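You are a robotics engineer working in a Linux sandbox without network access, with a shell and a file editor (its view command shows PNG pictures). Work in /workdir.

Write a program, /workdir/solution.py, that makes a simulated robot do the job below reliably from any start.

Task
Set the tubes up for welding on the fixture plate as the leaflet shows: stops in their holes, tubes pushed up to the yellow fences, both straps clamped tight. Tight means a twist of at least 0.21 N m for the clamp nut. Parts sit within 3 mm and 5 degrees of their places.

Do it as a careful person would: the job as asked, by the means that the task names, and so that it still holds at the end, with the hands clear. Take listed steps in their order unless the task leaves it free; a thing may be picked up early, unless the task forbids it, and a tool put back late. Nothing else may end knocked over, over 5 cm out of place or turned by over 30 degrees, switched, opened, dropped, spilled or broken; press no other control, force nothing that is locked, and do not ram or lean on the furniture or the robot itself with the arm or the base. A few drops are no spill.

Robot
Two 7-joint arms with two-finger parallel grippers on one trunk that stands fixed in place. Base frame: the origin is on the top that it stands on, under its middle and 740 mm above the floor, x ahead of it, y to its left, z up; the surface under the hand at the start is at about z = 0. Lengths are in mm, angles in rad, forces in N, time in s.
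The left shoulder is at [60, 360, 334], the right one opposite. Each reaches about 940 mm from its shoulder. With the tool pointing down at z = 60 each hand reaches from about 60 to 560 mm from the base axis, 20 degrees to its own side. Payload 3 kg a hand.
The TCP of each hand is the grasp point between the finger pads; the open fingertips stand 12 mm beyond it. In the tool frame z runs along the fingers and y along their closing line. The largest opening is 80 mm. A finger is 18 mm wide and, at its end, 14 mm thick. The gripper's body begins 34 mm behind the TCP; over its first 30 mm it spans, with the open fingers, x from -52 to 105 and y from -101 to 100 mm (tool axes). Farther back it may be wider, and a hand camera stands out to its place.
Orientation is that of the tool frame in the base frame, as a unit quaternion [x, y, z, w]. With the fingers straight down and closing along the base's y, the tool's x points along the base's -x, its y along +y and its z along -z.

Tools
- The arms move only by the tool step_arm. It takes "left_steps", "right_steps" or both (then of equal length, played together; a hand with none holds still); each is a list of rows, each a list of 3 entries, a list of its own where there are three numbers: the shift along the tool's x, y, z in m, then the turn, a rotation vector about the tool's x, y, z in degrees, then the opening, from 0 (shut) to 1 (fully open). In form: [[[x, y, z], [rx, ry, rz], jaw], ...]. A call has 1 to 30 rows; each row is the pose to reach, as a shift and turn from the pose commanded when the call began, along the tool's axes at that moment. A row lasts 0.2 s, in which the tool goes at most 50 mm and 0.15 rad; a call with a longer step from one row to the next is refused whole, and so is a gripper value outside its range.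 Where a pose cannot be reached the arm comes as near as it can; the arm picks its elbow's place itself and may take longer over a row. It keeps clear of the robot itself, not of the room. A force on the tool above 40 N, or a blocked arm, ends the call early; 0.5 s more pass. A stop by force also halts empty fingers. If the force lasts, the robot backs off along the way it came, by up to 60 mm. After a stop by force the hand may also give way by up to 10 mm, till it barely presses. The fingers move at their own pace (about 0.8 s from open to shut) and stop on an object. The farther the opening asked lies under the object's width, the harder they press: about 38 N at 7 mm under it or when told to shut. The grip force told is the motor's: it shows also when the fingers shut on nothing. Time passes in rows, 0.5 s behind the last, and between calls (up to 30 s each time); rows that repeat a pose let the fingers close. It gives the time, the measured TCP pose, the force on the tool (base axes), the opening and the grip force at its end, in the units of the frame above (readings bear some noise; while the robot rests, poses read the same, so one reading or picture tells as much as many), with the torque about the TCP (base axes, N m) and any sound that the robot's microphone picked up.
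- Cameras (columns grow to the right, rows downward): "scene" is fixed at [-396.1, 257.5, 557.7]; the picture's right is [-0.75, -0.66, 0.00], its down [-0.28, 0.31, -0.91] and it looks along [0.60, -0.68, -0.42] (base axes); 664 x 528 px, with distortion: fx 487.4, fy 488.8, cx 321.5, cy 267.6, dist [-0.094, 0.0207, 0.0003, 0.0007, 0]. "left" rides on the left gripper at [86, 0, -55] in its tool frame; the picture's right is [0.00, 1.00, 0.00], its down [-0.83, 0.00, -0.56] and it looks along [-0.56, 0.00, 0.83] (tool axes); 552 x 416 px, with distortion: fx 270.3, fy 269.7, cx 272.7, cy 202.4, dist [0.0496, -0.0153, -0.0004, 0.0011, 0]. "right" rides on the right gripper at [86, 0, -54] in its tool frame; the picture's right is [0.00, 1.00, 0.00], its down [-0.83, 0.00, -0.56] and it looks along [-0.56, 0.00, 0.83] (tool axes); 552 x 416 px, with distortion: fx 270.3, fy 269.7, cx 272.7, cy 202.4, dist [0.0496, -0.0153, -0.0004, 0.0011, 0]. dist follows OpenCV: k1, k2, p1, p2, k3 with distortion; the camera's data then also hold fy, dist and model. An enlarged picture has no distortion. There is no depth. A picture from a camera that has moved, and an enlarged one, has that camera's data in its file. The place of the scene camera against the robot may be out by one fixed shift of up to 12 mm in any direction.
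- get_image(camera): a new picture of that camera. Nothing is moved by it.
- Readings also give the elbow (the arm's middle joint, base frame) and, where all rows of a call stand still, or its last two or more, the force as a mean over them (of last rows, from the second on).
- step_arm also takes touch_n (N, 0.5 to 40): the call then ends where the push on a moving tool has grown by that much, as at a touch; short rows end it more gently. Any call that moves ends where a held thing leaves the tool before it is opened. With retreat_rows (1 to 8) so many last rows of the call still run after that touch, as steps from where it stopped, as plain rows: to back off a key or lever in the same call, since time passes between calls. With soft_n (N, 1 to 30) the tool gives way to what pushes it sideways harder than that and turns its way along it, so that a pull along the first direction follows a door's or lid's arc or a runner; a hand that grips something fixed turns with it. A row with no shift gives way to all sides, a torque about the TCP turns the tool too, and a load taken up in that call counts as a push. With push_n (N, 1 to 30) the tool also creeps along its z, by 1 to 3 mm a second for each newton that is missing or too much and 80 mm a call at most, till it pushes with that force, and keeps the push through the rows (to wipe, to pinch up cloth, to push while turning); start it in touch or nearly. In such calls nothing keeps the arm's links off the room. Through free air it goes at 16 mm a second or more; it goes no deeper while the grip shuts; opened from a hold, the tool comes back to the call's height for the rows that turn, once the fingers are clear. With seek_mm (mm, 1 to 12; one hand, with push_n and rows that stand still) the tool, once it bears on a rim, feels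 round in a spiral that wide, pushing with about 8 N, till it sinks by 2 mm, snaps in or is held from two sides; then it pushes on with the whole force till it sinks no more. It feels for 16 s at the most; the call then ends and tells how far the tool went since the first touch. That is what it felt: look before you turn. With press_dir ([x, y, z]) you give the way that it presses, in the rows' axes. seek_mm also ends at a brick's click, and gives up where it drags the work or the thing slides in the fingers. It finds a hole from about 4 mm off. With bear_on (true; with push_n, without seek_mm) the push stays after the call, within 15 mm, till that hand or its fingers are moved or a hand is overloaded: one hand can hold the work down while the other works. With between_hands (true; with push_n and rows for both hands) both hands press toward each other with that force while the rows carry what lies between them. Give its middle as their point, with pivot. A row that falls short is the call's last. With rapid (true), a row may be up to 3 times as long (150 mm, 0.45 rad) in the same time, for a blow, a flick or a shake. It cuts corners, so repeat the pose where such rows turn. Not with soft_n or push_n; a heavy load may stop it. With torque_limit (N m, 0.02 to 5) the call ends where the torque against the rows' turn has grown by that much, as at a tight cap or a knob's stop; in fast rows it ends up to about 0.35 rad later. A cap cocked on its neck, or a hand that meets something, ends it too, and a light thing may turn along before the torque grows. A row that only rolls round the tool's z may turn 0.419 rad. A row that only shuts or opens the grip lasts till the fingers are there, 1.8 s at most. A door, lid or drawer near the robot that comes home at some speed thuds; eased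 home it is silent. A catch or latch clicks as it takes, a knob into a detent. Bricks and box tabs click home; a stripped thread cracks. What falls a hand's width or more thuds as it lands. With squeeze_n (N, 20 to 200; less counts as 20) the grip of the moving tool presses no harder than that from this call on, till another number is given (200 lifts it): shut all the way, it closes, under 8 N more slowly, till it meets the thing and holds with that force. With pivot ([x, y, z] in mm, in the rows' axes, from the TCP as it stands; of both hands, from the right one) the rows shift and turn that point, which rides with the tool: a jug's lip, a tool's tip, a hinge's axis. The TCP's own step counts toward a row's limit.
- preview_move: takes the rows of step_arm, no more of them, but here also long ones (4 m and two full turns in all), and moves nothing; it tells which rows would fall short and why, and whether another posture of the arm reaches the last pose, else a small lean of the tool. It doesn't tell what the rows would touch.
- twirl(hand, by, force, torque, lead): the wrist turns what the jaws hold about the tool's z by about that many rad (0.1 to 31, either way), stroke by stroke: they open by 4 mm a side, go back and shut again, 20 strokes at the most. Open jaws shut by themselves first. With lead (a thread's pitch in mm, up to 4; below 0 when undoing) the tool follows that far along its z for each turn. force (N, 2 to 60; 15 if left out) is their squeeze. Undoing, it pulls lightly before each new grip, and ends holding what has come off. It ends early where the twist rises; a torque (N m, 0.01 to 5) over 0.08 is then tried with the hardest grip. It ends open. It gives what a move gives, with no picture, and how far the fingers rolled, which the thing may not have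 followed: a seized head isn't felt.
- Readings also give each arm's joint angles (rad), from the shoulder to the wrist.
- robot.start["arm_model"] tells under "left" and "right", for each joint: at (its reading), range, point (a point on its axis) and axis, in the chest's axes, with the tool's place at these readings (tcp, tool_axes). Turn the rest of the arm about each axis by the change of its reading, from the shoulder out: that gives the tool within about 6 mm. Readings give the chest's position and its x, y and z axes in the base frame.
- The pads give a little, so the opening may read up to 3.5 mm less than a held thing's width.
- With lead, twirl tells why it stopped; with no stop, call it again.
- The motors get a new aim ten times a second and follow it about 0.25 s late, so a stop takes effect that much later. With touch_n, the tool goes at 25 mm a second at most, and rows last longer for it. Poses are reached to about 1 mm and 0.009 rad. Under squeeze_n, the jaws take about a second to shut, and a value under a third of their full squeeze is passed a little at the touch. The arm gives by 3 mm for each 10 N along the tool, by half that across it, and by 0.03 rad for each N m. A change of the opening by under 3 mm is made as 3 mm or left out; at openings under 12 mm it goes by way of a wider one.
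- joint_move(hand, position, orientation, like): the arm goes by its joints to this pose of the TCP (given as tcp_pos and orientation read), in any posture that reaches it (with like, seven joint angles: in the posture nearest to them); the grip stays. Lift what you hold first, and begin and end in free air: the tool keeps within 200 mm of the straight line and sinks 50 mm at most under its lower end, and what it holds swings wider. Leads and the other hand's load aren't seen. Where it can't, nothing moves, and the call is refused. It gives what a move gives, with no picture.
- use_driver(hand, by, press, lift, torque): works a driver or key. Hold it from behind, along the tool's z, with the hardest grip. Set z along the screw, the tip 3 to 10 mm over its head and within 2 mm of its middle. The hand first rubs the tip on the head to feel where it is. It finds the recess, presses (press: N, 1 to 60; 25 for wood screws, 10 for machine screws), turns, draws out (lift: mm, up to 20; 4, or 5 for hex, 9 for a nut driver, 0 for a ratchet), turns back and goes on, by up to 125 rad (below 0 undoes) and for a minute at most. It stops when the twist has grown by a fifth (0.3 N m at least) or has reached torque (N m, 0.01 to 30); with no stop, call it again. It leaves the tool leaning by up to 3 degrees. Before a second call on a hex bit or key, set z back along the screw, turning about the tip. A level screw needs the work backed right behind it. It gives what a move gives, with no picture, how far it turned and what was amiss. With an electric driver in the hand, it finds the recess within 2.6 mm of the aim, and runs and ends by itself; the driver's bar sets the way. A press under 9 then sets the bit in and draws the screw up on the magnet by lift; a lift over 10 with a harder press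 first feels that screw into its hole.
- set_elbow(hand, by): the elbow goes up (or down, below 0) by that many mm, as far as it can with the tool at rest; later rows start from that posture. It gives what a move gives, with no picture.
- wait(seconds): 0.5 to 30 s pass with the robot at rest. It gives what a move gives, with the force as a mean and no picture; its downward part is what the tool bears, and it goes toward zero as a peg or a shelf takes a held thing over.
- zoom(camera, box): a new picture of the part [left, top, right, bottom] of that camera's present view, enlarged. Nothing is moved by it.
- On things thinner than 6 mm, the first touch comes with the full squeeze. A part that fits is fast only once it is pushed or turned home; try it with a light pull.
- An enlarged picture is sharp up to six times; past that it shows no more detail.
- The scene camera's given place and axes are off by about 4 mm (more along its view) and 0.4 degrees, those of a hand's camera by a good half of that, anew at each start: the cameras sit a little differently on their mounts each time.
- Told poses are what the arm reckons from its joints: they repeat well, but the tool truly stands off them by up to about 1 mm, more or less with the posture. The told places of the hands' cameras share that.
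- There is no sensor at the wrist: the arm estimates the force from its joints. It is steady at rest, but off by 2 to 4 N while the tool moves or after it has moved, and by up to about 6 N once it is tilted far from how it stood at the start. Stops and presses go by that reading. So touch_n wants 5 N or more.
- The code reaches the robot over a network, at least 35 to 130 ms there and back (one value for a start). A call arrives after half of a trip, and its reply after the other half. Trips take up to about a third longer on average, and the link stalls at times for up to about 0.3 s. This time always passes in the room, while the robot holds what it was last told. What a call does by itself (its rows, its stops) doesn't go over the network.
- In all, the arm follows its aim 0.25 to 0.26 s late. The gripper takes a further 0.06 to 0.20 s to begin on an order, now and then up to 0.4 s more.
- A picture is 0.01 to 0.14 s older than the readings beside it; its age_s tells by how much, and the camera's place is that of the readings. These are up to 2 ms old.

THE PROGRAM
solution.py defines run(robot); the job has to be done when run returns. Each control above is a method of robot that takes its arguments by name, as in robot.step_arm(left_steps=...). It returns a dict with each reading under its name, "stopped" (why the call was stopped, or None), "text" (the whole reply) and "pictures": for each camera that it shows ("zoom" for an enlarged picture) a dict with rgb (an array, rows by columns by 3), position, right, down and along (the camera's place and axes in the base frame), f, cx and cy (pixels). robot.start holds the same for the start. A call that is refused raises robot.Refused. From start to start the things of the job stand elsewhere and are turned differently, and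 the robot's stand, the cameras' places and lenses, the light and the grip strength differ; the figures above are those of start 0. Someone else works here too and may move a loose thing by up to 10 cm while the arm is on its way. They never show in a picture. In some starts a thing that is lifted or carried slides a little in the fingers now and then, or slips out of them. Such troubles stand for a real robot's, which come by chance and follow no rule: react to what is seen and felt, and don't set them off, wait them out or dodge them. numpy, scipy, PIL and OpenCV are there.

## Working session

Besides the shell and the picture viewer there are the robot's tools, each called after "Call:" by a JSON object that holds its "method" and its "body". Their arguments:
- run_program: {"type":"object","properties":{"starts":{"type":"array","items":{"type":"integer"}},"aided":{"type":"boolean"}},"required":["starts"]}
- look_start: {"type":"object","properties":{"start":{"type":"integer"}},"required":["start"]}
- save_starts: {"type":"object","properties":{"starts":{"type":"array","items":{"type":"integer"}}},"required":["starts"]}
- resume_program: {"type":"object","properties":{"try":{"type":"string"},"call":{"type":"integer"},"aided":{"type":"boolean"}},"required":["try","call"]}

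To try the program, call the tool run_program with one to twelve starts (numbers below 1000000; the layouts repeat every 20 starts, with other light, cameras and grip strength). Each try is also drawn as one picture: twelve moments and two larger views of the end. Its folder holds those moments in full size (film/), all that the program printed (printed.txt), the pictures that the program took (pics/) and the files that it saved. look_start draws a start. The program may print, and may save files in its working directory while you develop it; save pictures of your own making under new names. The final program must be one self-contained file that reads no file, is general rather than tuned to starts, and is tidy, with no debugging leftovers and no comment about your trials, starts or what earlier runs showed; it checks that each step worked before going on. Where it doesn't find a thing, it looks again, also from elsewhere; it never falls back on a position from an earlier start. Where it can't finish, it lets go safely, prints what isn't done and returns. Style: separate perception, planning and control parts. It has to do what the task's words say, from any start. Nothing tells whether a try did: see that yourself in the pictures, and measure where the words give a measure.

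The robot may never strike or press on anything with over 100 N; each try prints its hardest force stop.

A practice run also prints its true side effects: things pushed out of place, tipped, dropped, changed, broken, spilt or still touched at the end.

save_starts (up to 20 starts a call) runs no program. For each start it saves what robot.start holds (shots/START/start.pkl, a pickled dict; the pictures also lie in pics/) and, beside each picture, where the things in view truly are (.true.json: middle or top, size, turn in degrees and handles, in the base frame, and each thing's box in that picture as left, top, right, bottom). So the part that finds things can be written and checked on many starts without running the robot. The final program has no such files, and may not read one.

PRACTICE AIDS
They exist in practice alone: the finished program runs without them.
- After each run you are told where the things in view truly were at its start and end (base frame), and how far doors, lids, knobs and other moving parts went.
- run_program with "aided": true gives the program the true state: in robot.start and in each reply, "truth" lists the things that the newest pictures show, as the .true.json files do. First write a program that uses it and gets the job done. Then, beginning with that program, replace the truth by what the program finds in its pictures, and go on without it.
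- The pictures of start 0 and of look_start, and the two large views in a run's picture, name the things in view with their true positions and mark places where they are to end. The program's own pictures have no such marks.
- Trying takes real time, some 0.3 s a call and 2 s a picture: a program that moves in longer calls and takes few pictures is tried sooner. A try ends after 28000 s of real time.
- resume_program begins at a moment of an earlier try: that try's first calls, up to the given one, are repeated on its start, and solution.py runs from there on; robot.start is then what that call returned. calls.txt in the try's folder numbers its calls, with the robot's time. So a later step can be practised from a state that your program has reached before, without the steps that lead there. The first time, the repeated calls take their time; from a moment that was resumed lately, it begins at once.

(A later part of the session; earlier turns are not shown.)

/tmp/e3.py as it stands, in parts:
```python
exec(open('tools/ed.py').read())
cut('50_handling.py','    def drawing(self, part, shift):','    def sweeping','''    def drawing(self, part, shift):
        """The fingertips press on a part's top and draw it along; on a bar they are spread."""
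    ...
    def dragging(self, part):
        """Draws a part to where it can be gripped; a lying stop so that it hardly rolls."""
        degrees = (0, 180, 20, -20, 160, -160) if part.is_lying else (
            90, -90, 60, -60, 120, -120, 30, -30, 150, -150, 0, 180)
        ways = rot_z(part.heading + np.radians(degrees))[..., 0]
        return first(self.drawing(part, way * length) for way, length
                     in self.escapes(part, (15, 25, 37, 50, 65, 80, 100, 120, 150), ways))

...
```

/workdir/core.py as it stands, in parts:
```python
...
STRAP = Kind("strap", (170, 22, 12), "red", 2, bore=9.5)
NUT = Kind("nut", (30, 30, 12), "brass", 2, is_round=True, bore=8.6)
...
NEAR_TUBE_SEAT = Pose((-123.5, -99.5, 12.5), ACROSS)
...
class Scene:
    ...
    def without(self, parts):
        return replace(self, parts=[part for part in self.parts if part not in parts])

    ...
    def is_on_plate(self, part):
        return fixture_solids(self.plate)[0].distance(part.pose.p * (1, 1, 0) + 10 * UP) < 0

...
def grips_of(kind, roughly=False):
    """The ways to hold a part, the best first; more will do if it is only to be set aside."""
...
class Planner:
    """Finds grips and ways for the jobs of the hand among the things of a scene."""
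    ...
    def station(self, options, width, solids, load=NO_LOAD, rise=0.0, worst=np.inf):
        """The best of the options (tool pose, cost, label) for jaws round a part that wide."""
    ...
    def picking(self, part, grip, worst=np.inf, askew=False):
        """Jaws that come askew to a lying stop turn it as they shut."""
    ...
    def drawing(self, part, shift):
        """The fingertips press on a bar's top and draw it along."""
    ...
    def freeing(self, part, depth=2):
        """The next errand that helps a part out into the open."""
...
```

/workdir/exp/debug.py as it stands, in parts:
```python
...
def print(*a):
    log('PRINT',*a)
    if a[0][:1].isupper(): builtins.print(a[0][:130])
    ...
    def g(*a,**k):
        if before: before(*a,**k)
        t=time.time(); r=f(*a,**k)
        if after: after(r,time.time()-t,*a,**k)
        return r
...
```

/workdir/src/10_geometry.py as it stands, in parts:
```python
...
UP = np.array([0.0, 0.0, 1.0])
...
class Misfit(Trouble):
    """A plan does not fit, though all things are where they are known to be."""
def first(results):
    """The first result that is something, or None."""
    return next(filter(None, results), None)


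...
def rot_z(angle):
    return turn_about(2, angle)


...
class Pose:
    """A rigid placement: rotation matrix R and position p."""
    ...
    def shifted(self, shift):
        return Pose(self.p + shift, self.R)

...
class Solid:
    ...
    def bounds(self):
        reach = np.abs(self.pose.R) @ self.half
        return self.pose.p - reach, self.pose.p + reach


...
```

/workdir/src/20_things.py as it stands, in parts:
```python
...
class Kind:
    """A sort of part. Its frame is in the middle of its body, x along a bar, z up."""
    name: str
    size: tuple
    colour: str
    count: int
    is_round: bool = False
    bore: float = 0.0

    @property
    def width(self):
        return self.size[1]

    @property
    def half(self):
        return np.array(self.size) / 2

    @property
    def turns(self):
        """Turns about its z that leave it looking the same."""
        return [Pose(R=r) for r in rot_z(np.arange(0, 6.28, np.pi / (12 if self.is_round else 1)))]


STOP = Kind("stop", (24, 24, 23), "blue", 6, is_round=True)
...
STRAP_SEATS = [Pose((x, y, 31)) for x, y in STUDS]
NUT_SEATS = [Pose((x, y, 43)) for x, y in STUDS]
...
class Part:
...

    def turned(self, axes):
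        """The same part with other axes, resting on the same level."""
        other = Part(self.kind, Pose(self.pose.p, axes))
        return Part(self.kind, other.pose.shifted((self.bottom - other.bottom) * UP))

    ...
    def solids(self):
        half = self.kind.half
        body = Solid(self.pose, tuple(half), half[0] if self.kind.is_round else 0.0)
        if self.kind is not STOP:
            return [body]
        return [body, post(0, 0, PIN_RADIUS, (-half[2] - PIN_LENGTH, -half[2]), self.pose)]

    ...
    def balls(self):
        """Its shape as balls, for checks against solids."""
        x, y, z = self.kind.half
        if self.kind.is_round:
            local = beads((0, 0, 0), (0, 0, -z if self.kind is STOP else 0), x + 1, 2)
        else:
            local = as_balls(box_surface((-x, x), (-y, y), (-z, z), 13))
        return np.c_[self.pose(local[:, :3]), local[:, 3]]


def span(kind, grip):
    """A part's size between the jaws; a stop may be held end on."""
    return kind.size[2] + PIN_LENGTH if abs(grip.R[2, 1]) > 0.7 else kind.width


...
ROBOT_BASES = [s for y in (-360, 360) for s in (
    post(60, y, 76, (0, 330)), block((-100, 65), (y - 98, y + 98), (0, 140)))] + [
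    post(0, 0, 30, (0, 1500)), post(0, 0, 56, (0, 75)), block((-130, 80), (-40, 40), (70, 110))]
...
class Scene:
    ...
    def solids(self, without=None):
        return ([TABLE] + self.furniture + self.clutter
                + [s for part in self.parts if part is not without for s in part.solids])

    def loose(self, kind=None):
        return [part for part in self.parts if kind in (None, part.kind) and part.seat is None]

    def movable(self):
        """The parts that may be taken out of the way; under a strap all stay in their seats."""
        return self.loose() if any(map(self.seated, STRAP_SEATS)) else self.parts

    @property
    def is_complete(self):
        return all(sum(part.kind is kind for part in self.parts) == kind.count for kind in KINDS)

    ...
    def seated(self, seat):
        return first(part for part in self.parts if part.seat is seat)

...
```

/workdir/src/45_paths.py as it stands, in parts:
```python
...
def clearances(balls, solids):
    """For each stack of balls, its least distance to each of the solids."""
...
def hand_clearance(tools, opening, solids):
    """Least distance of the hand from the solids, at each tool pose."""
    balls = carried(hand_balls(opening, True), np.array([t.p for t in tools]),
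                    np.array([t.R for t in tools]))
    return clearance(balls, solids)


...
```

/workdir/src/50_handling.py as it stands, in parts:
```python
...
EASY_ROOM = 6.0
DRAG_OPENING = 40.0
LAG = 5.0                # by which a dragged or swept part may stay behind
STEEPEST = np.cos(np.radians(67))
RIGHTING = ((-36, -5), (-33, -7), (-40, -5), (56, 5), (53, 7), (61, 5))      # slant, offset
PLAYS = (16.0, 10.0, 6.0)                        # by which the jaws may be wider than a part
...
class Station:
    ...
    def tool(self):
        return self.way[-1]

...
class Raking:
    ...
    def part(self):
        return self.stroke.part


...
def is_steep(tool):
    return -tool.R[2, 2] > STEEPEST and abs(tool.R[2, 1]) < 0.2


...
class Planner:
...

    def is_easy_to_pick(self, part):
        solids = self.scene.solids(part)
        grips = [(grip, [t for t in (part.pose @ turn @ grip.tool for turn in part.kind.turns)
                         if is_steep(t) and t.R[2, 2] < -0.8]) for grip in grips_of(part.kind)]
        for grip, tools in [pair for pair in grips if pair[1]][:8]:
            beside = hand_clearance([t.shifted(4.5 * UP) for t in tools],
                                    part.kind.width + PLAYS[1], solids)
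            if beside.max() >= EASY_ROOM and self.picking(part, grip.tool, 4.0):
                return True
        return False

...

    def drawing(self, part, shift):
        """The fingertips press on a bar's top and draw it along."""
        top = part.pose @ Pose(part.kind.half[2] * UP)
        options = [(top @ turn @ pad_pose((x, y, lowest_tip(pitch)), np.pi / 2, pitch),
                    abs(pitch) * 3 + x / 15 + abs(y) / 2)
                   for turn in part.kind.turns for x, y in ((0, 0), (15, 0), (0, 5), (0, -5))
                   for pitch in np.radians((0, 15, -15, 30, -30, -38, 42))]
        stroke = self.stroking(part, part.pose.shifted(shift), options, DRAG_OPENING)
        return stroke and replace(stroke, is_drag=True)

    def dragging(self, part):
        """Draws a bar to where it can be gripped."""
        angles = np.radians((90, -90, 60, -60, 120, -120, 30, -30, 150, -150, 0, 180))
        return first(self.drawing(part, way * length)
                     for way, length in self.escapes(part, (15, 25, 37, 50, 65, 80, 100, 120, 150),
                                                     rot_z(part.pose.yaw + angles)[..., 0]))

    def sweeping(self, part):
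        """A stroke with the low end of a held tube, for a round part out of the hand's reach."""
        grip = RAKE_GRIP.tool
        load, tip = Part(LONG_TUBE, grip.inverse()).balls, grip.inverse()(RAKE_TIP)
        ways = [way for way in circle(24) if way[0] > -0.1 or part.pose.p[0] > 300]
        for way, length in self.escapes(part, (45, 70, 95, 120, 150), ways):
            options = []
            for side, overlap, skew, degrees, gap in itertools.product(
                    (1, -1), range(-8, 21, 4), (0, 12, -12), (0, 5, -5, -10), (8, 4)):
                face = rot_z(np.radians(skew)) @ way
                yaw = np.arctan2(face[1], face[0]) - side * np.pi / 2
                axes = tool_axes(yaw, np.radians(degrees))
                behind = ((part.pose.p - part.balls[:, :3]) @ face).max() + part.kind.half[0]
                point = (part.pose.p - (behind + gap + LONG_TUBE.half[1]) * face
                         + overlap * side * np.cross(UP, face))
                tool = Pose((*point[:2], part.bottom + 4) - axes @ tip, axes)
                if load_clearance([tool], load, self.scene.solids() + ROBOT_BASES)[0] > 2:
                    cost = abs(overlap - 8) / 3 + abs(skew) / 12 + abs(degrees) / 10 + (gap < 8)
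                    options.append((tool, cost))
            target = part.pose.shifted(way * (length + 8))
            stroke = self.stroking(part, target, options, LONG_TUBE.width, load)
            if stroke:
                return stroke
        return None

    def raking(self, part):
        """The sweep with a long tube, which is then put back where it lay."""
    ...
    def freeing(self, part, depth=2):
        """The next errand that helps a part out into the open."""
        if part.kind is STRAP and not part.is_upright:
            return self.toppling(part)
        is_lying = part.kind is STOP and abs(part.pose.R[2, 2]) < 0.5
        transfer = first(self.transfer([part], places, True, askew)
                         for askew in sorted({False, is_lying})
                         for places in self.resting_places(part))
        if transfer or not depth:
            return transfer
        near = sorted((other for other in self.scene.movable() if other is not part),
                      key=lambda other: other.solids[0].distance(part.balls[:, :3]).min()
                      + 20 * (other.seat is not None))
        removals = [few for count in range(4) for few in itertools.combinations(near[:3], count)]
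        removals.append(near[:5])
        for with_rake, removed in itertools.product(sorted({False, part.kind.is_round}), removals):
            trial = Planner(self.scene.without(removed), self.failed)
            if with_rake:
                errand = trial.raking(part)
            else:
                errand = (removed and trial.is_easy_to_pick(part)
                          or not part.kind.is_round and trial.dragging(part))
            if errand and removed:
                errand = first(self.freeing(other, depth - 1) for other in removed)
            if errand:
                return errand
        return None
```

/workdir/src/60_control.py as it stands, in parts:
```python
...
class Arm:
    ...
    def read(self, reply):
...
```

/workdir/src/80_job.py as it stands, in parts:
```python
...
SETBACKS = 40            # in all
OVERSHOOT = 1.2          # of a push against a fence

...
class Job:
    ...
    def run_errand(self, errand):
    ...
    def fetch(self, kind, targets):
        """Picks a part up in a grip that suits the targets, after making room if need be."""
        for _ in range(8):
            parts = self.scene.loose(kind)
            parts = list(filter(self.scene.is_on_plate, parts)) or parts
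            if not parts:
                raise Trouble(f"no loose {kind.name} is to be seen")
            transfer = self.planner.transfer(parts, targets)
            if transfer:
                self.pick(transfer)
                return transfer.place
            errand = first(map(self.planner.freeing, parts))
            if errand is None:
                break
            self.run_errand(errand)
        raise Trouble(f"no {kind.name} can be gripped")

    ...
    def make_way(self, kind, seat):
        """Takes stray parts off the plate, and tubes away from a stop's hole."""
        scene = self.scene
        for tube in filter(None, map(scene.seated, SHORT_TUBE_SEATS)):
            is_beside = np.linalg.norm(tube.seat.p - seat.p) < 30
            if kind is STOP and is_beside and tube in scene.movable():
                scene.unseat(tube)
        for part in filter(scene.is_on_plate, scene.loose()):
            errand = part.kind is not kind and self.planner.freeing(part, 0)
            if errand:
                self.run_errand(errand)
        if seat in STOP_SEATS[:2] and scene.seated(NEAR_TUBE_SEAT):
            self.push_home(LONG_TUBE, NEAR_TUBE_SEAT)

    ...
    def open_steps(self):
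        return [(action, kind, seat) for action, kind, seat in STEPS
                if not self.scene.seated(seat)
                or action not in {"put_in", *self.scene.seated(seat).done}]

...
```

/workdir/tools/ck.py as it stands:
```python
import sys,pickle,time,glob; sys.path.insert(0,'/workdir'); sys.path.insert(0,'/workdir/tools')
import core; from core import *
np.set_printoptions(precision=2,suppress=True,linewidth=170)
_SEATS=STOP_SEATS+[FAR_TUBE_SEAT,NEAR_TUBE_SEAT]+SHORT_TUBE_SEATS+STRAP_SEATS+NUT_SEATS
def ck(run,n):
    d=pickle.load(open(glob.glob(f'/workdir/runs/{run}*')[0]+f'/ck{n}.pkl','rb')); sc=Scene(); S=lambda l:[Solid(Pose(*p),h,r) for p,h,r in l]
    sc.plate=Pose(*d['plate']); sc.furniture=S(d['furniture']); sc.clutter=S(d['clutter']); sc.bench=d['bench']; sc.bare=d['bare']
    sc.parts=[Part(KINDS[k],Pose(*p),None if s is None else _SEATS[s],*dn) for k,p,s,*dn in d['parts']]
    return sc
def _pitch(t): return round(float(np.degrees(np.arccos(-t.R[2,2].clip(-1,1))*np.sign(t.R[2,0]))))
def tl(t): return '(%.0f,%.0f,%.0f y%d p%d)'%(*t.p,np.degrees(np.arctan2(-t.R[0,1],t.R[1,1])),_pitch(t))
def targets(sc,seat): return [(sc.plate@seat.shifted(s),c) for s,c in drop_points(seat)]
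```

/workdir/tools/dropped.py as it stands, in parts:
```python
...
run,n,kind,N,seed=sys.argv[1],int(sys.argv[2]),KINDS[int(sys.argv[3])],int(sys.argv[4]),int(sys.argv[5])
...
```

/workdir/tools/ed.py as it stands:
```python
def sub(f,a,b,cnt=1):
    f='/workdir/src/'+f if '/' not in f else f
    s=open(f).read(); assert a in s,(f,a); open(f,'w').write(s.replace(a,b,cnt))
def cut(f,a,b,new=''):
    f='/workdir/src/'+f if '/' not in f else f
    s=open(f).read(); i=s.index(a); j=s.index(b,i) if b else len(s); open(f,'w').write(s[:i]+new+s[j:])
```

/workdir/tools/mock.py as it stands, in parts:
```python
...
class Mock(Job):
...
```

```bash
cd /workdir && cat /tmp/d1.txt; cat >> /tmp/e3.py <<'EOF'
sub('20_things.py','''    @property
    def ends(self):''','''    @property
    def is_lying(self):
        """Whether it is a stop on its side."""
        return self.kind is STOP and abs(self.pose.R[2, 2]) < 0.5

    @property
    def heading(self):
        """Of its length."""
        return np.arctan2(*self.pose.R[1::-1, 2]) if self.is_lying else self.pose.yaw

    @property
    def ends(self):''')
sub('20_things.py','''    def turned(self, axes):''','''    @property
    def top(self):
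        return 2 * self.pose.p[2] - self.solids[0].bounds()[0][2]

    def turned(self, axes):''')
sub('20_things.py','''        return 2 * self.pose.p[2] - self.solids[0].bounds()[0][2]''','''        return max(solid.bounds()[1][2] for solid in self.solids)''')
cut('20_things.py','    def movable(self):','    @property\n    def is_complete','''    def movable(self):
        """The parts that may be taken out of the way; under a strap or nut all stay in place."""
        straps = list(map(self.seated, STRAP_SEATS))
        free = [strap for strap, seat in zip(straps, NUT_SEATS) if strap and not self.seated(seat)]
        return self.loose() + free if any(straps) else self.parts

''')
sub('50_handling.py','''        is_lying = part.kind is STOP and abs(part.pose.R[2, 2]) < 0.5
''','')
sub('50_handling.py','sorted({False, is_lying})','sorted({False, part.is_lying})')
sub('50_handling.py','''                errand = (removed and trial.is_easy_to_pick(part)
                          or not part.kind.is_round and trial.dragging(part))
''','''                errand = removed and trial.is_easy_to_pick(part) or trial.dragging(part)
''')
EOF
python3 /tmp/e3.py && ./build.sh exp/debug.py; export OMP_NUM_THREADS=1; (timeout 560 python3 tools/dropped.py 040_start120 17 4 16 0 > /tmp/d2.txt 2>&1 &); time timeout 560 python3 tools/dropped.py 040_start120 16 4 16 0; cat /tmp/d2.txt
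```

```text
040_start120 16 nut D[   9. -255.]/292 To[ -33. -142.]/54 To[ -19. -106.]/124 T -[-81. -42.]/285 To[ -57. -127.]/373 -[-157.  -43.]/246 -[-162.  -24.]/6 To[ -11. -110.]/372 To[ -96. -133.]/387 -[-81. -17.]/251 T T T To[ -28. -169.]/285 To[-58. -24.]/241
040_start120 17 nut D[   9. -255.]/292 To[ -33. -142.]/54 To[ -19. -106.]/124 T -[-81. -42.]/285 To[ -57. -127.]/373 -[-157.  -43.]/246 -[-162.  -24.]/6 To[ -11. -110.]/372 To[ -96. -133.]/387 -[-81. -17.]/251 T T T To[ -28. -169.]/285 -[-58. -24.]/241
real	1m0.237s
user	0m42.418s
sys	0m1.514s
```

```bash
cd /workdir && export OMP_NUM_THREADS=1; cat /tmp/d1.txt; pkill -f dropped.py; (timeout 570 python3 tools/dropped.py 040_start120 6 0 16 0 > /tmp/d1.txt 2>&1 &); cat > /tmp/t1.py <<'EOF'
import sys; sys.path.insert(0,'/workdir/tools')
from ck import *
for xy in [(-81,-42),(-157,-43),(-162,-24),(-81,-17)]:
    sc=ck('040_start120',16); p=sc.loose(NUT)[0]; p.pose=Pose(sc.plate((*xy,6)))
    for name,rem in (('none',[]),('strap0',[sc.seated(STRAP_SEATS[0])]),('straps',[sc.seated(s) for s in STRAP_SEATS]),('straps+near',[sc.seated(s) for s in STRAP_SEATS+[NEAR_TUBE_SEAT]])):
        pl=Planner(sc.without(rem)); r=first(pl.picking(p,g.tool) for g in grips_of(NUT,True))
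        print(xy,name,r and (tl(r.tool),round(r.cost,1)),pl.is_easy_to_pick(p),bool(pl.drawing(p,np.array([0,-5,0.]))))
sc=ck('040_start138',3); p=[q for q in sc.loose(STOP) if sc.is_on_plate(q)][0]; t=time.time(); e=Planner(sc).freeing(p); print(p,np.degrees(p.heading),e and (e.target.p-p.pose.p,tl(e.station.way[2]),e.cost),time.time()-t)
EOF
python3 /tmp/t1.py; sleep 200; cat /tmp/d1.txt
```

```text
(-81, -42) none None False True
(-81, -42) strap0 None False True
(-81, -42) straps None False True
(-81, -42) straps+near None False True
(-157, -43) none None False True
(-157, -43) strap0 None False True
(-157, -43) straps None False True
(-157, -43) straps+near ('(208,-409,36 y119 p-18)', np.float64(0.6)) False True
(-162, -24) none None False True
(-162, -24) strap0 None False True
(-162, -24) straps None False True
(-162, -24) straps+near None False True
(-81, -17) none None False False
(-81, -17) strap0 None False True
(-81, -17) straps None False True
(-81, -17) straps+near ('(284,-383,36 y-90 p18)', np.float64(2.7)) False True
the stop at (324, -244) 71.24522637384017 (array([-15.65, -19.5 ,   0.  ]), '(324,-244,56 y-78 p0)', np.float64(0.523980220772329)) 6.6375274658203125
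040_start120 6 stop T -[24. 25.]/1 T T T T T T T T T T T D[-128.   15.]/146 T T
```

```bash
cd /workdir && cat > /tmp/e4.py <<'EOF'
exec(open('tools/ed.py').read())
f='50_handling.py'
sub('20_things.py','''        return np.arctan2(*self.pose.R[1::-1, 2]) if self.is_lying else self.pose.yaw
''','''        if self.kind.is_round:
            return np.arctan2(*self.pose.R[1::-1, 2]) if self.is_lying else 0.0
        return self.pose.yaw
''')
cut(f,'    def is_easy_to_pick','    def drawing','''    def can_pick(self, part, easily=True):
        """Whether one of the best grips fits with room to spare, or else any grip at all."""
        kind, solids = part.kind, self.scene.solids(part)
        play, room, worst, few = (PLAYS[1], EASY_ROOM, 4, 8) if easily else (PLAYS[2], 2.5, 9, None)
        grips = [(grip.tool, [t for t in (part.pose @ turn @ grip.tool for turn in kind.turns)
                              if is_steep(t) and t.R[2, 2] < -0.8])
                 for grip in grips_of(kind, not easily)]
        for grip, tools in [pair for pair in grips if pair[1]][:few]:
            raised = [tool.shifted(4.5 * UP) for tool in tools]
            if (hand_clearance(raised, span(kind, grip) + play, solids).max() >= room
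                    and self.picking(part, grip, worst)):
                return True
        return False

    def escapes(self, part, lengths, ways, easily=True):
        """Straight, free moves that end where the part can be picked, as ways and lengths."""
        others = self.scene.solids(part)[1:] + ROBOT_BASES
        least = np.minimum(clearances(part.balls[None], others)[0] - 0.5, 8.0 if easily else 3.0)
        planner = Planner(self.scene.without([part]))
        for length, way in itertools.product(lengths, ways):
            swept = part.balls + np.linspace(0, length, 8)[1:, None, None] * np.r_[way, 0]
            ends = [Part(part.kind, part.pose.shifted(way * far)) for far in (length - LAG, length)]
            if ((clearances(swept, others) >= least).all() and ends[1].pose.p[0] > 30
                    and self.scene.is_on_plate(part) == self.scene.is_on_plate(ends[1])
                    and all(planner.can_pick(end, easily) for end in ends)):
                yield way, length

''')
cut(f,'    def dragging(self, part):','    def sweeping','''    def dragging(self, part):
        """Draws a part to where it can be gripped; a stop only on its side, and lengthwise."""
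        degrees = (90, -90, 60, -60, 120, -120, 30, -30, 150, -150, 0, 180)
        if part.kind is STOP:
            degrees = (0, 180, 20, -20, 160, -160) if part.is_lying else ()
        ways = rot_z(part.heading + np.radians(degrees))[..., 0]
        return first(self.drawing(part, way * length)
                     for easily in ((True, False) if part.kind.is_round else [True])
                     for way, length in self.escapes(part, DRAG_LENGTHS, ways, easily))

''')
sub(f,'DRAG_OPENING = 40.0\n','DRAG_OPENING = 40.0\nDRAG_LENGTHS = (15, 25, 37, 50, 65, 80, 100, 120, 150)\n')
cut(f,'        for with_rake, removed in','            if errand and removed:','''        for last_resort, removed in itertools.product(range(1 + part.kind.is_round), removals):
            trial = Planner(self.scene.without(removed), self.failed)
            if last_resort:
                errand = (not self.scene.is_on_plate(part) and trial.raking(part)
                          or removed and trial.can_pick(part, easily=False) or trial.dragging(part))
            else:
                errand = (removed and trial.can_pick(part)
                          or not part.kind.is_round and trial.dragging(part))
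''')
EOF
python3 /tmp/e4.py && ./build.sh exp/debug.py && python3 tools/lint.py; grep -n is_easy_to_pick src/*.py tools/*.py;  export OMP_NUM_THREADS=1; (timeout 560 python3 tools/dropped.py 040_start120 6 0 30 1 > /tmp/d2.txt 2>&1; timeout 200 python3 tools/dropped.py 040_start138 1 0 20 1 >> /tmp/d2.txt 2>&1  )& time timeout 560 python3 tools/dropped.py 040_start120 16 4 24 0;  timeout 300 python3 tools/dropped.py 040_start122 15 4 24 1; wait; cat /tmp/d2.txt
```

```text
0 long lines; max 0
040_start120 16 nut D[   9. -255.]/292 To[ -33. -142.]/54 To[ -19. -106.]/124 T -[-81. -42.]/285 To[ -57. -127.]/373 D[-157.  -43.]/246 D[-162.  -24.]/6 To[ -11. -110.]/372 To[ -96. -133.]/387 To[-81. -17.]/251 T T T To[ -28. -169.]/285 To[-58. -24.]/241 To[-21. -26.]/320 To[ -63. -176.]/217 To[-14.  -7.]/55 To[-30.  -4.]/393 To[ -23. -176.]/307 To[-58. -18.]/399 To[ -12. -132.]/235 To[ -34. -162.]/70
040_start122 15 nut D[-159.  -37.]/215 To[-152. -173.]/184 T T -[-19. -12.]/113 -[-166.  -22.]/368 To[ -91. -129.]/147 To[ -26. -113.]/30 To[  -9. -106.]/59 To[ -89. -103.]/6 To[ -13. -131.]/83 D[  19. -260.]/121 -[-42. -21.]/252 -[-96. -10.]/10 T -[-71. -33.]/242 To[  -8. -105.]/245 To[ -40. -167.]/53 To[ -56. -128.]/383 D[ -92. -251.]/32 T To[ -64. -136.]/230 To[-154. -148.]/224 T
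040_start120 6 stop T T T T T T T T T T T T T T T T T T T T T D[24.  1.]/264 T T T T T T T T
real	1m10.807s
user	1m7.919s
sys	0m2.405s
```

```bash
cd /workdir && cat > /tmp/e5.py <<'EOF'
exec(open('tools/ed.py').read())
f='80_job.py'
sub(f,'''        for _ in range(8):
            parts = self.scene.loose(kind)
''','''        for _ in range(ERRANDS):
            if kind in (STRAP, NUT) and self.open_steps()[0][1] is not kind:
                raise Misfit("what had to make way goes back first")
            parts = self.scene.loose(kind)
''')
sub(f,'''        for part in filter(scene.is_on_plate, scene.loose()):
            errand = part.kind is not kind and self.planner.freeing(part, 0)
            if errand:
                self.run_errand(errand)
''','''        for _ in range(ERRANDS):
            errand = first(self.planner.freeing(part, 2 if kind is STRAP else 0)
                           for part in scene.loose()
                           if part.kind is not kind and scene.is_on_plate(part))
            if errand is None:
                break
            self.run_errand(errand)
''')
sub(f,'''OVERSHOOT =''','''ERRANDS = 8              # to get at one part
OVERSHOOT =''')
EOF
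python3 /tmp/e5.py && ./build.sh exp/debug.py && python3 tools/lint.py; cat > /tmp/t2.py <<'EOF'
import sys; sys.path.insert(0,'/workdir/tools'); sys.argv.append('-p')
from ck import ck
import mock; from mock import *
for run,n,xy in [('040_start120',16,(-33,-142)),('040_start120',16,(-21,-26)),('040_start120',17,(-96,-133)),('040_start120',16,(-157,-43)),('040_start120',16,(-3,-104)),('040_start138',3,None)]:
    sc=ck(run,n)
    if xy: sc.loose(NUT)[0].pose=Pose(sc.plate((*xy,6)))
    mock.J=J=Mock(sc); J.run(); print(xy,not J.open_steps(),[x for x in J.notes if not x.startswith('shove')],flush=True)
EOF
export OMP_NUM_THREADS=1; (timeout 500 python3 tools/mock.py 3 19 > /tmp/m1.txt 2>&1 &) ; timeout 560 python3 /tmp/t2.py; cut -c1-250 /tmp/m1.txt; python3 tools/resume.py 040_start138 3
```

```text
0 long lines; max 0
(-33, -142) True ['aside:strap', 'Planning anew: what had to make way goes back first.', 'drag:nut 14', 'aside:nut']
(-21, -26) True []
(-96, -133) True ['aside:strap', 'Planning anew: what had to make way goes back first.', 'aside:nut']
(-157, -43) True ['drag:nut 25']
(-3, -104) True ['aside:strap', 'Planning anew: what had to make way goes back first.', 'drag:nut 37', 'aside:nut']
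None True ['drag:stop 25', 'stL p-37>p53 c3', 'stL p-20>p-20 c6', 'aside:stop', 'stL p54>p-36 c4', 'drag:short 37', 'drag:strap 80']
3 OK 47s aside:stop; rake the stop at (169, -373) by [ -0. -78.   0.] (276,-340,113 y0 p-5) c3.4; aside:long ; rake the stop at (81, -465) by [78.  0.  0.] (73,-583,122 y-78 p-10) c10.2; aside:long ; shove o66 (295,-334,46 y180 p0) c2.8; aside:strap;
19 OK 26s rake the stop at (137, -435) by [  -0. -128.    0.] (261,-425,113 y-12 p-5) c9.9; aside:long ; stL p0>p0 c2; aside:stop; stL p50>p-40 c3; shove o66 (287,-464,39 y180 p0) c1.2; aside:strap; drag:short 65
040_start138 call ['74', '181.1', 's', 'joint_move']
```

Call:
{"method": "resume_program", "body": {"try": "040_start138", "call": 74}}

```text
start 138: the program ran to its end; ended at 2064 s after 986 calls; force stops 0; side effects: none; picture: runs/041_start138/film.png
truly, at the start (base frame, mm): long tube middle [374.0, 4.0, 13.0], turned 1.0 degrees; long tube middle [294.0, -54.0, 13.0], turned 0.0 degrees; short tube middle [237.0, -153.0, 13.0], turned -157.0 degrees; short tube middle [423.0, -328.0, 13.0], turned -109.0 degrees; short tube middle [352.0, -716.0, 13.0], turned -1.0 degrees; round stop middle [411.0, -512.0, 17.0], turned -92.0 degrees; round stop middle [345.0, -581.0, 12.0], turned -1.0 degrees; round stop middle [90.0, -656.0, 17.0], turned -65.0 degrees; round stop middle [400.0, -557.0, 17.0], turned 22.0 degrees; round stop middle [369.0, -656.0, 17.0], turned -157.0 degrees; round stop middle [296.0, -595.0, 17.0], turned -54.0 degrees; clamp strap middle [443.0, -603.0, 6.0], turned 91.0 degrees; clamp strap middle [430.0, -761.0, 6.0], turned -89.0 degrees; clamp nut middle [438.0, -177.0, 6.0], turned 94.0 degrees; clamp nut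 middle [438.0, -438.0, 6.0], turned -103.0 degrees; welding leaflet middle [580.0, -356.0, 133.0], turned -93.0 degrees
truly, at the end (base frame, mm): long tube middle [191.0, -365.0, 33.0], turned 90.0 degrees; long tube middle [340.0, -365.0, 33.0], turned 90.0 degrees; short tube middle [265.0, -240.0, 33.0], turned 180.0 degrees; short tube middle [265.0, -340.0, 33.0], turned 0.0 degrees; short tube middle [266.0, -490.0, 33.0], turned -180.0 degrees; round stop middle [265.0, -315.0, 26.0], turned -148.0 degrees; round stop middle [265.0, -465.0, 26.0], turned 129.0 degrees; round stop middle [165.0, -265.0, 26.0], turned 27.0 degrees; round stop middle [265.0, -515.0, 26.0], turned 55.0 degrees; round stop middle [265.0, -365.0, 26.0], turned -49.0 degrees; round stop middle [165.0, -465.0, 26.0], turned 51.0 degrees; clamp strap middle [265.0, -264.0, 51.0], turned 90.0 degrees; clamp strap middle [265.0, -415.0, 51.0], turned -90.0 degrees; clamp nut middle [265.0, -415.0, 63.0], turned -103.0 degrees; clamp nut middle [265.0, -265.0, 63.0], turned -29.0 degrees; stop block middle [210.0, -665.0, 9.0], turned -90.0 degrees
Looking again: the stop cannot be put in with this grip.
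Looking again: no loose stop is to be seen.
Looking again: the long tube is not in the fingers.
The tubes are set up and both straps are clamped.
```

```bash
cd /workdir; cp -r src /tmp/src_041; grep -v "swing\|shift\|descend" runs/041_start138/log.txt | cut -c1-200 | awk '/put_in long/{exit} {print}' | head -80
```

```text
 181 == put_in stop [-150.     0.    11.5] ck1
 181 freeing the stop at (324, -244) Stroke the stop at (324, -244) 7s
 181 drag the stop at (324, -244) [-15.65 -19.5    0.  ] (324,-244,56.1 y-78 p0) cost 0.5
 194   settle v1 stop m 0.93 s 0.83 d [-0.    1.21 -0.  ] at [ 323.82 -242.95   32.13] e 0.60
 200   bear True {} [ 324.04 -242.98   55.56] F [-2.15  2.26 13.32] 
 202   bear True {} [ 307.76 -260.91   55.54] F [ 1.9  4.4 15.3] 
 204   settle v2 stop m 1.00 s 1.00 d [ 0.44  0.02 -0.  ] at [ 307.44 -261.42   32.13] e 0.60
 204 pick the stop at (307, -261) cost 2.3 0.2 0.8 (311,-253,41.5 y-113 p-37) -> (165,-255,40.4 y90 p53) open 40.0 40.0
 211   settle v3 stop m 1.00 s 0.89 d [ 0.09  0.69 -0.  ] at [ 307.53 -260.73   32.13] e 0.60
 219   picked w 22.3 F [-0.9  0.9 -2.1]
 227   held v4 m 0.50 s 0.50 d [-0.23 -0.08  0.18] deg [-0.01 -0.02 -0.01] e 0.60
 235 == put_in stop [-150.  -200.    11.5] ck2
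 235 pick the stop at (296, -595) cost 0.6 0.1 0.4 (295,-595,29.0 y0 p-15) -> (165,-466,37.5 y105 p-15) open 40.0 40.0
 242   settle v5 stop m 0.84 s 1.00 d [ 1.03  0.09 -0.  ] at [ 296.75 -594.89   23.13] e 0.60
 250   picked w 22.6 F [-0.9  0.  -1.7]
 258   held v6 m 1.00 s 0.58 d [-0.    0.06  0.22] deg [-0.01 -0.12  0.  ] e 0.60
 267 == put_in stop [-50.  -50.   11.5] ck3
 267 pick the stop at (411, -512) cost 0.0 0.1 0.3 (411,-512,29.1 y29 p0) -> (265,-315,37.6 y-29 p0) open 40.0 40.0
 274   settle v7 stop m 0.90 s 1.00 d [ 0.24  0.45 -0.  ] at [ 410.97 -512.02   23.13] e 0.60
 281   picked w 22.6 F [-1.   0.2 -1.7]
 289   held v8 m 1.00 s 0.60 d [-0.06 -0.18  4.73] deg [ 0.01 -0.13  0.  ] e 0.60
 295   play False [ 265.21 -314.47   42.9 ] want [ 265.06 -314.4    42.55] F [-0.9  0.7  1.8] in row 9 : changed by as much as was asked
 296   play True [ 265.21 -314.47   42.9 ] want [ 265.06 -314.4    42.55] F [-1.   0.7  1.7] 
 299 == put_in stop [ -50.  -100.    11.5] ck4
 299 pick the stop at (400, -556) cost 0.0 0.1 0.9 (400,-556,29.1 y0 p0) -> (265,-365,37.6 y135 p0) open 40.0 40.0
 304   settle v9 stop m 0.86 s 1.00 d [ 0.56 -0.15 -0.  ] at [ 400.64 -556.64   23.13] e 0.60
 312   picked w 22.6 F [ 0.5  1.4 -2.7]
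 324   held v10 m 0.86 s 0.56 d [-0.05 -0.15  0.28] deg [ 0.    0.01 -0.  ] e 0.60
 330   held v11 m 1.00 s 0.56 d [-0.12  0.11 -0.34] deg [-0.02 -0.05  0.  ] e 0.60
 337   held v12 m 1.00 s 0.56 d [-0.08  0.03  0.2 ] deg [ 0.01 -0.09  0.  ] e 0.60
 337 PRINT Looking again: the stop cannot be put in with this grip.
 353   held v13 m 0.57 s 0.56 d [ 0.12 -0.01  1.03] deg [ 0.  -0.1  0. ] e 0.60
 358   play False [  67.8  -623.47   30.36] want [  68.07 -623.03   30.25] F [-0.3 -0.1  1.1] in row 4 : changed by as much as was asked
 359   play True [  67.9  -623.47   30.36] want [  68.07 -623.03   30.25] F [-0.2 -0.1  0.9] 
 394   review v19 True 
 394 stock v19 23s [2, 2, 3, 2, 2] plate [ 314.73 -264.68   20.13] clutter [[66.0, -626.0, 15.0]]
 436   review v25 True 
 436 stock v25 28s [2, 2, 3, 2, 2] plate [ 314.73 -264.68   20.13] clutter [[67.0, -627.0, 15.0]]
 436 == put_in stop [ -50.  -100.    11.5] ck5
 436 pick the stop at (369, -656) cost 0.6 0.2 0.2 (368,-656,29.0 y0 p-15) -> (265,-365,37.5 y105 p-15) open 40.0 40.0
 474   settle v26 stop m 0.98 s 1.00 d [ 0.93  0.05 -0.  ] at [ 369.46 -656.14   23.13] e 0.60
 483   picked w 22.6 F [ 0.2  1.  -1. ]
 492   held v27 m 0.76 s 0.65 d [ 0.95 -0.09  2.79] deg [ 0.02 -0.02 -0.01] e 0.60
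 501 == put_in stop [ -50.  -200.    11.5] ck6
 501 freeing the stop at (345, -587) Transfer the stop at (345, -587) 2s
 501 pick the stop at (345, -587) cost 4.0 2.2 0.2 (345,-581,18.1 y178 p0) -> (350,-142,17.9 y-90 p-15) open 40.5 50.5
 509   settle v28 stop m 0.78 s 1.00 d [ 0.61  0.52 -0.  ] at [ 345.12 -586.15   12.13] e 0.60
 516   picked w 34.1 F [-0.8  1.1 -2.3]
 528   held v29 m 0.91 s 0.45 d [ 0.01 -0.02 -0.05] deg [-0.01 -0.    0.  ] e 0.60
 536 pick the stop at (356, -145) cost 2.3 0.3 0.1 (364,-145,19.6 y180 p-34) -> (263,-472,40.3 y-104 p56) open 40.0 40.0
 540   settle v30 stop m 0.90 s 1.00 d [ 0.84 -1.45 -0.  ] at [ 356.66 -146.76   12.13] e 0.60
 548   picked w 22.3 F [-0.3  1.5 -1.3]
 555   held v31 m 0.71 s 0.50 d [-0.4   0.04  0.25] deg [ 0.   -0.01  0.01] e 0.60
 563 == put_in stop [ -50.  -250.    11.5] ck7
 563 PRINT Looking again: no loose stop is to be seen.
 583   review v37 True 
 583 stock v37 10s [1, 2, 3, 2, 2] plate [ 314.73 -264.68   20.13] clutter []
 583 == put_in stop [ -50.  -250.    11.5] ck8
 583 pick the stop at (70, -624) cost 0.0 0.2 0.2 (70,-624,29.1 y0 p0) -> (265,-515,37.6 y30 p0) open 40.0 40.0
 608   settle v38 stop m 1.00 s 1.00 d [-0.12  0.55 -0.  ] at [  70.04 -622.97   23.13] e 0.60
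 616   picked w 22.6 F [-2.1  0.8 -1.4]
 618   held v39 m 0.86 s 0.56 d [-0.17  0.   -0.49] deg [-0.    0.01  0.  ] e 0.60
 623   play False [ 264.19 -514.92   37.48] want [ 264.43 -514.88   36.64] F [-0.3  1.4  2.7] in row 9 : changed by as much as was asked
 624   play True [ 264.19 -514.92   37.48] want [ 264.43 -514.88   36.64] F [0.  1.5 6.5] 
```

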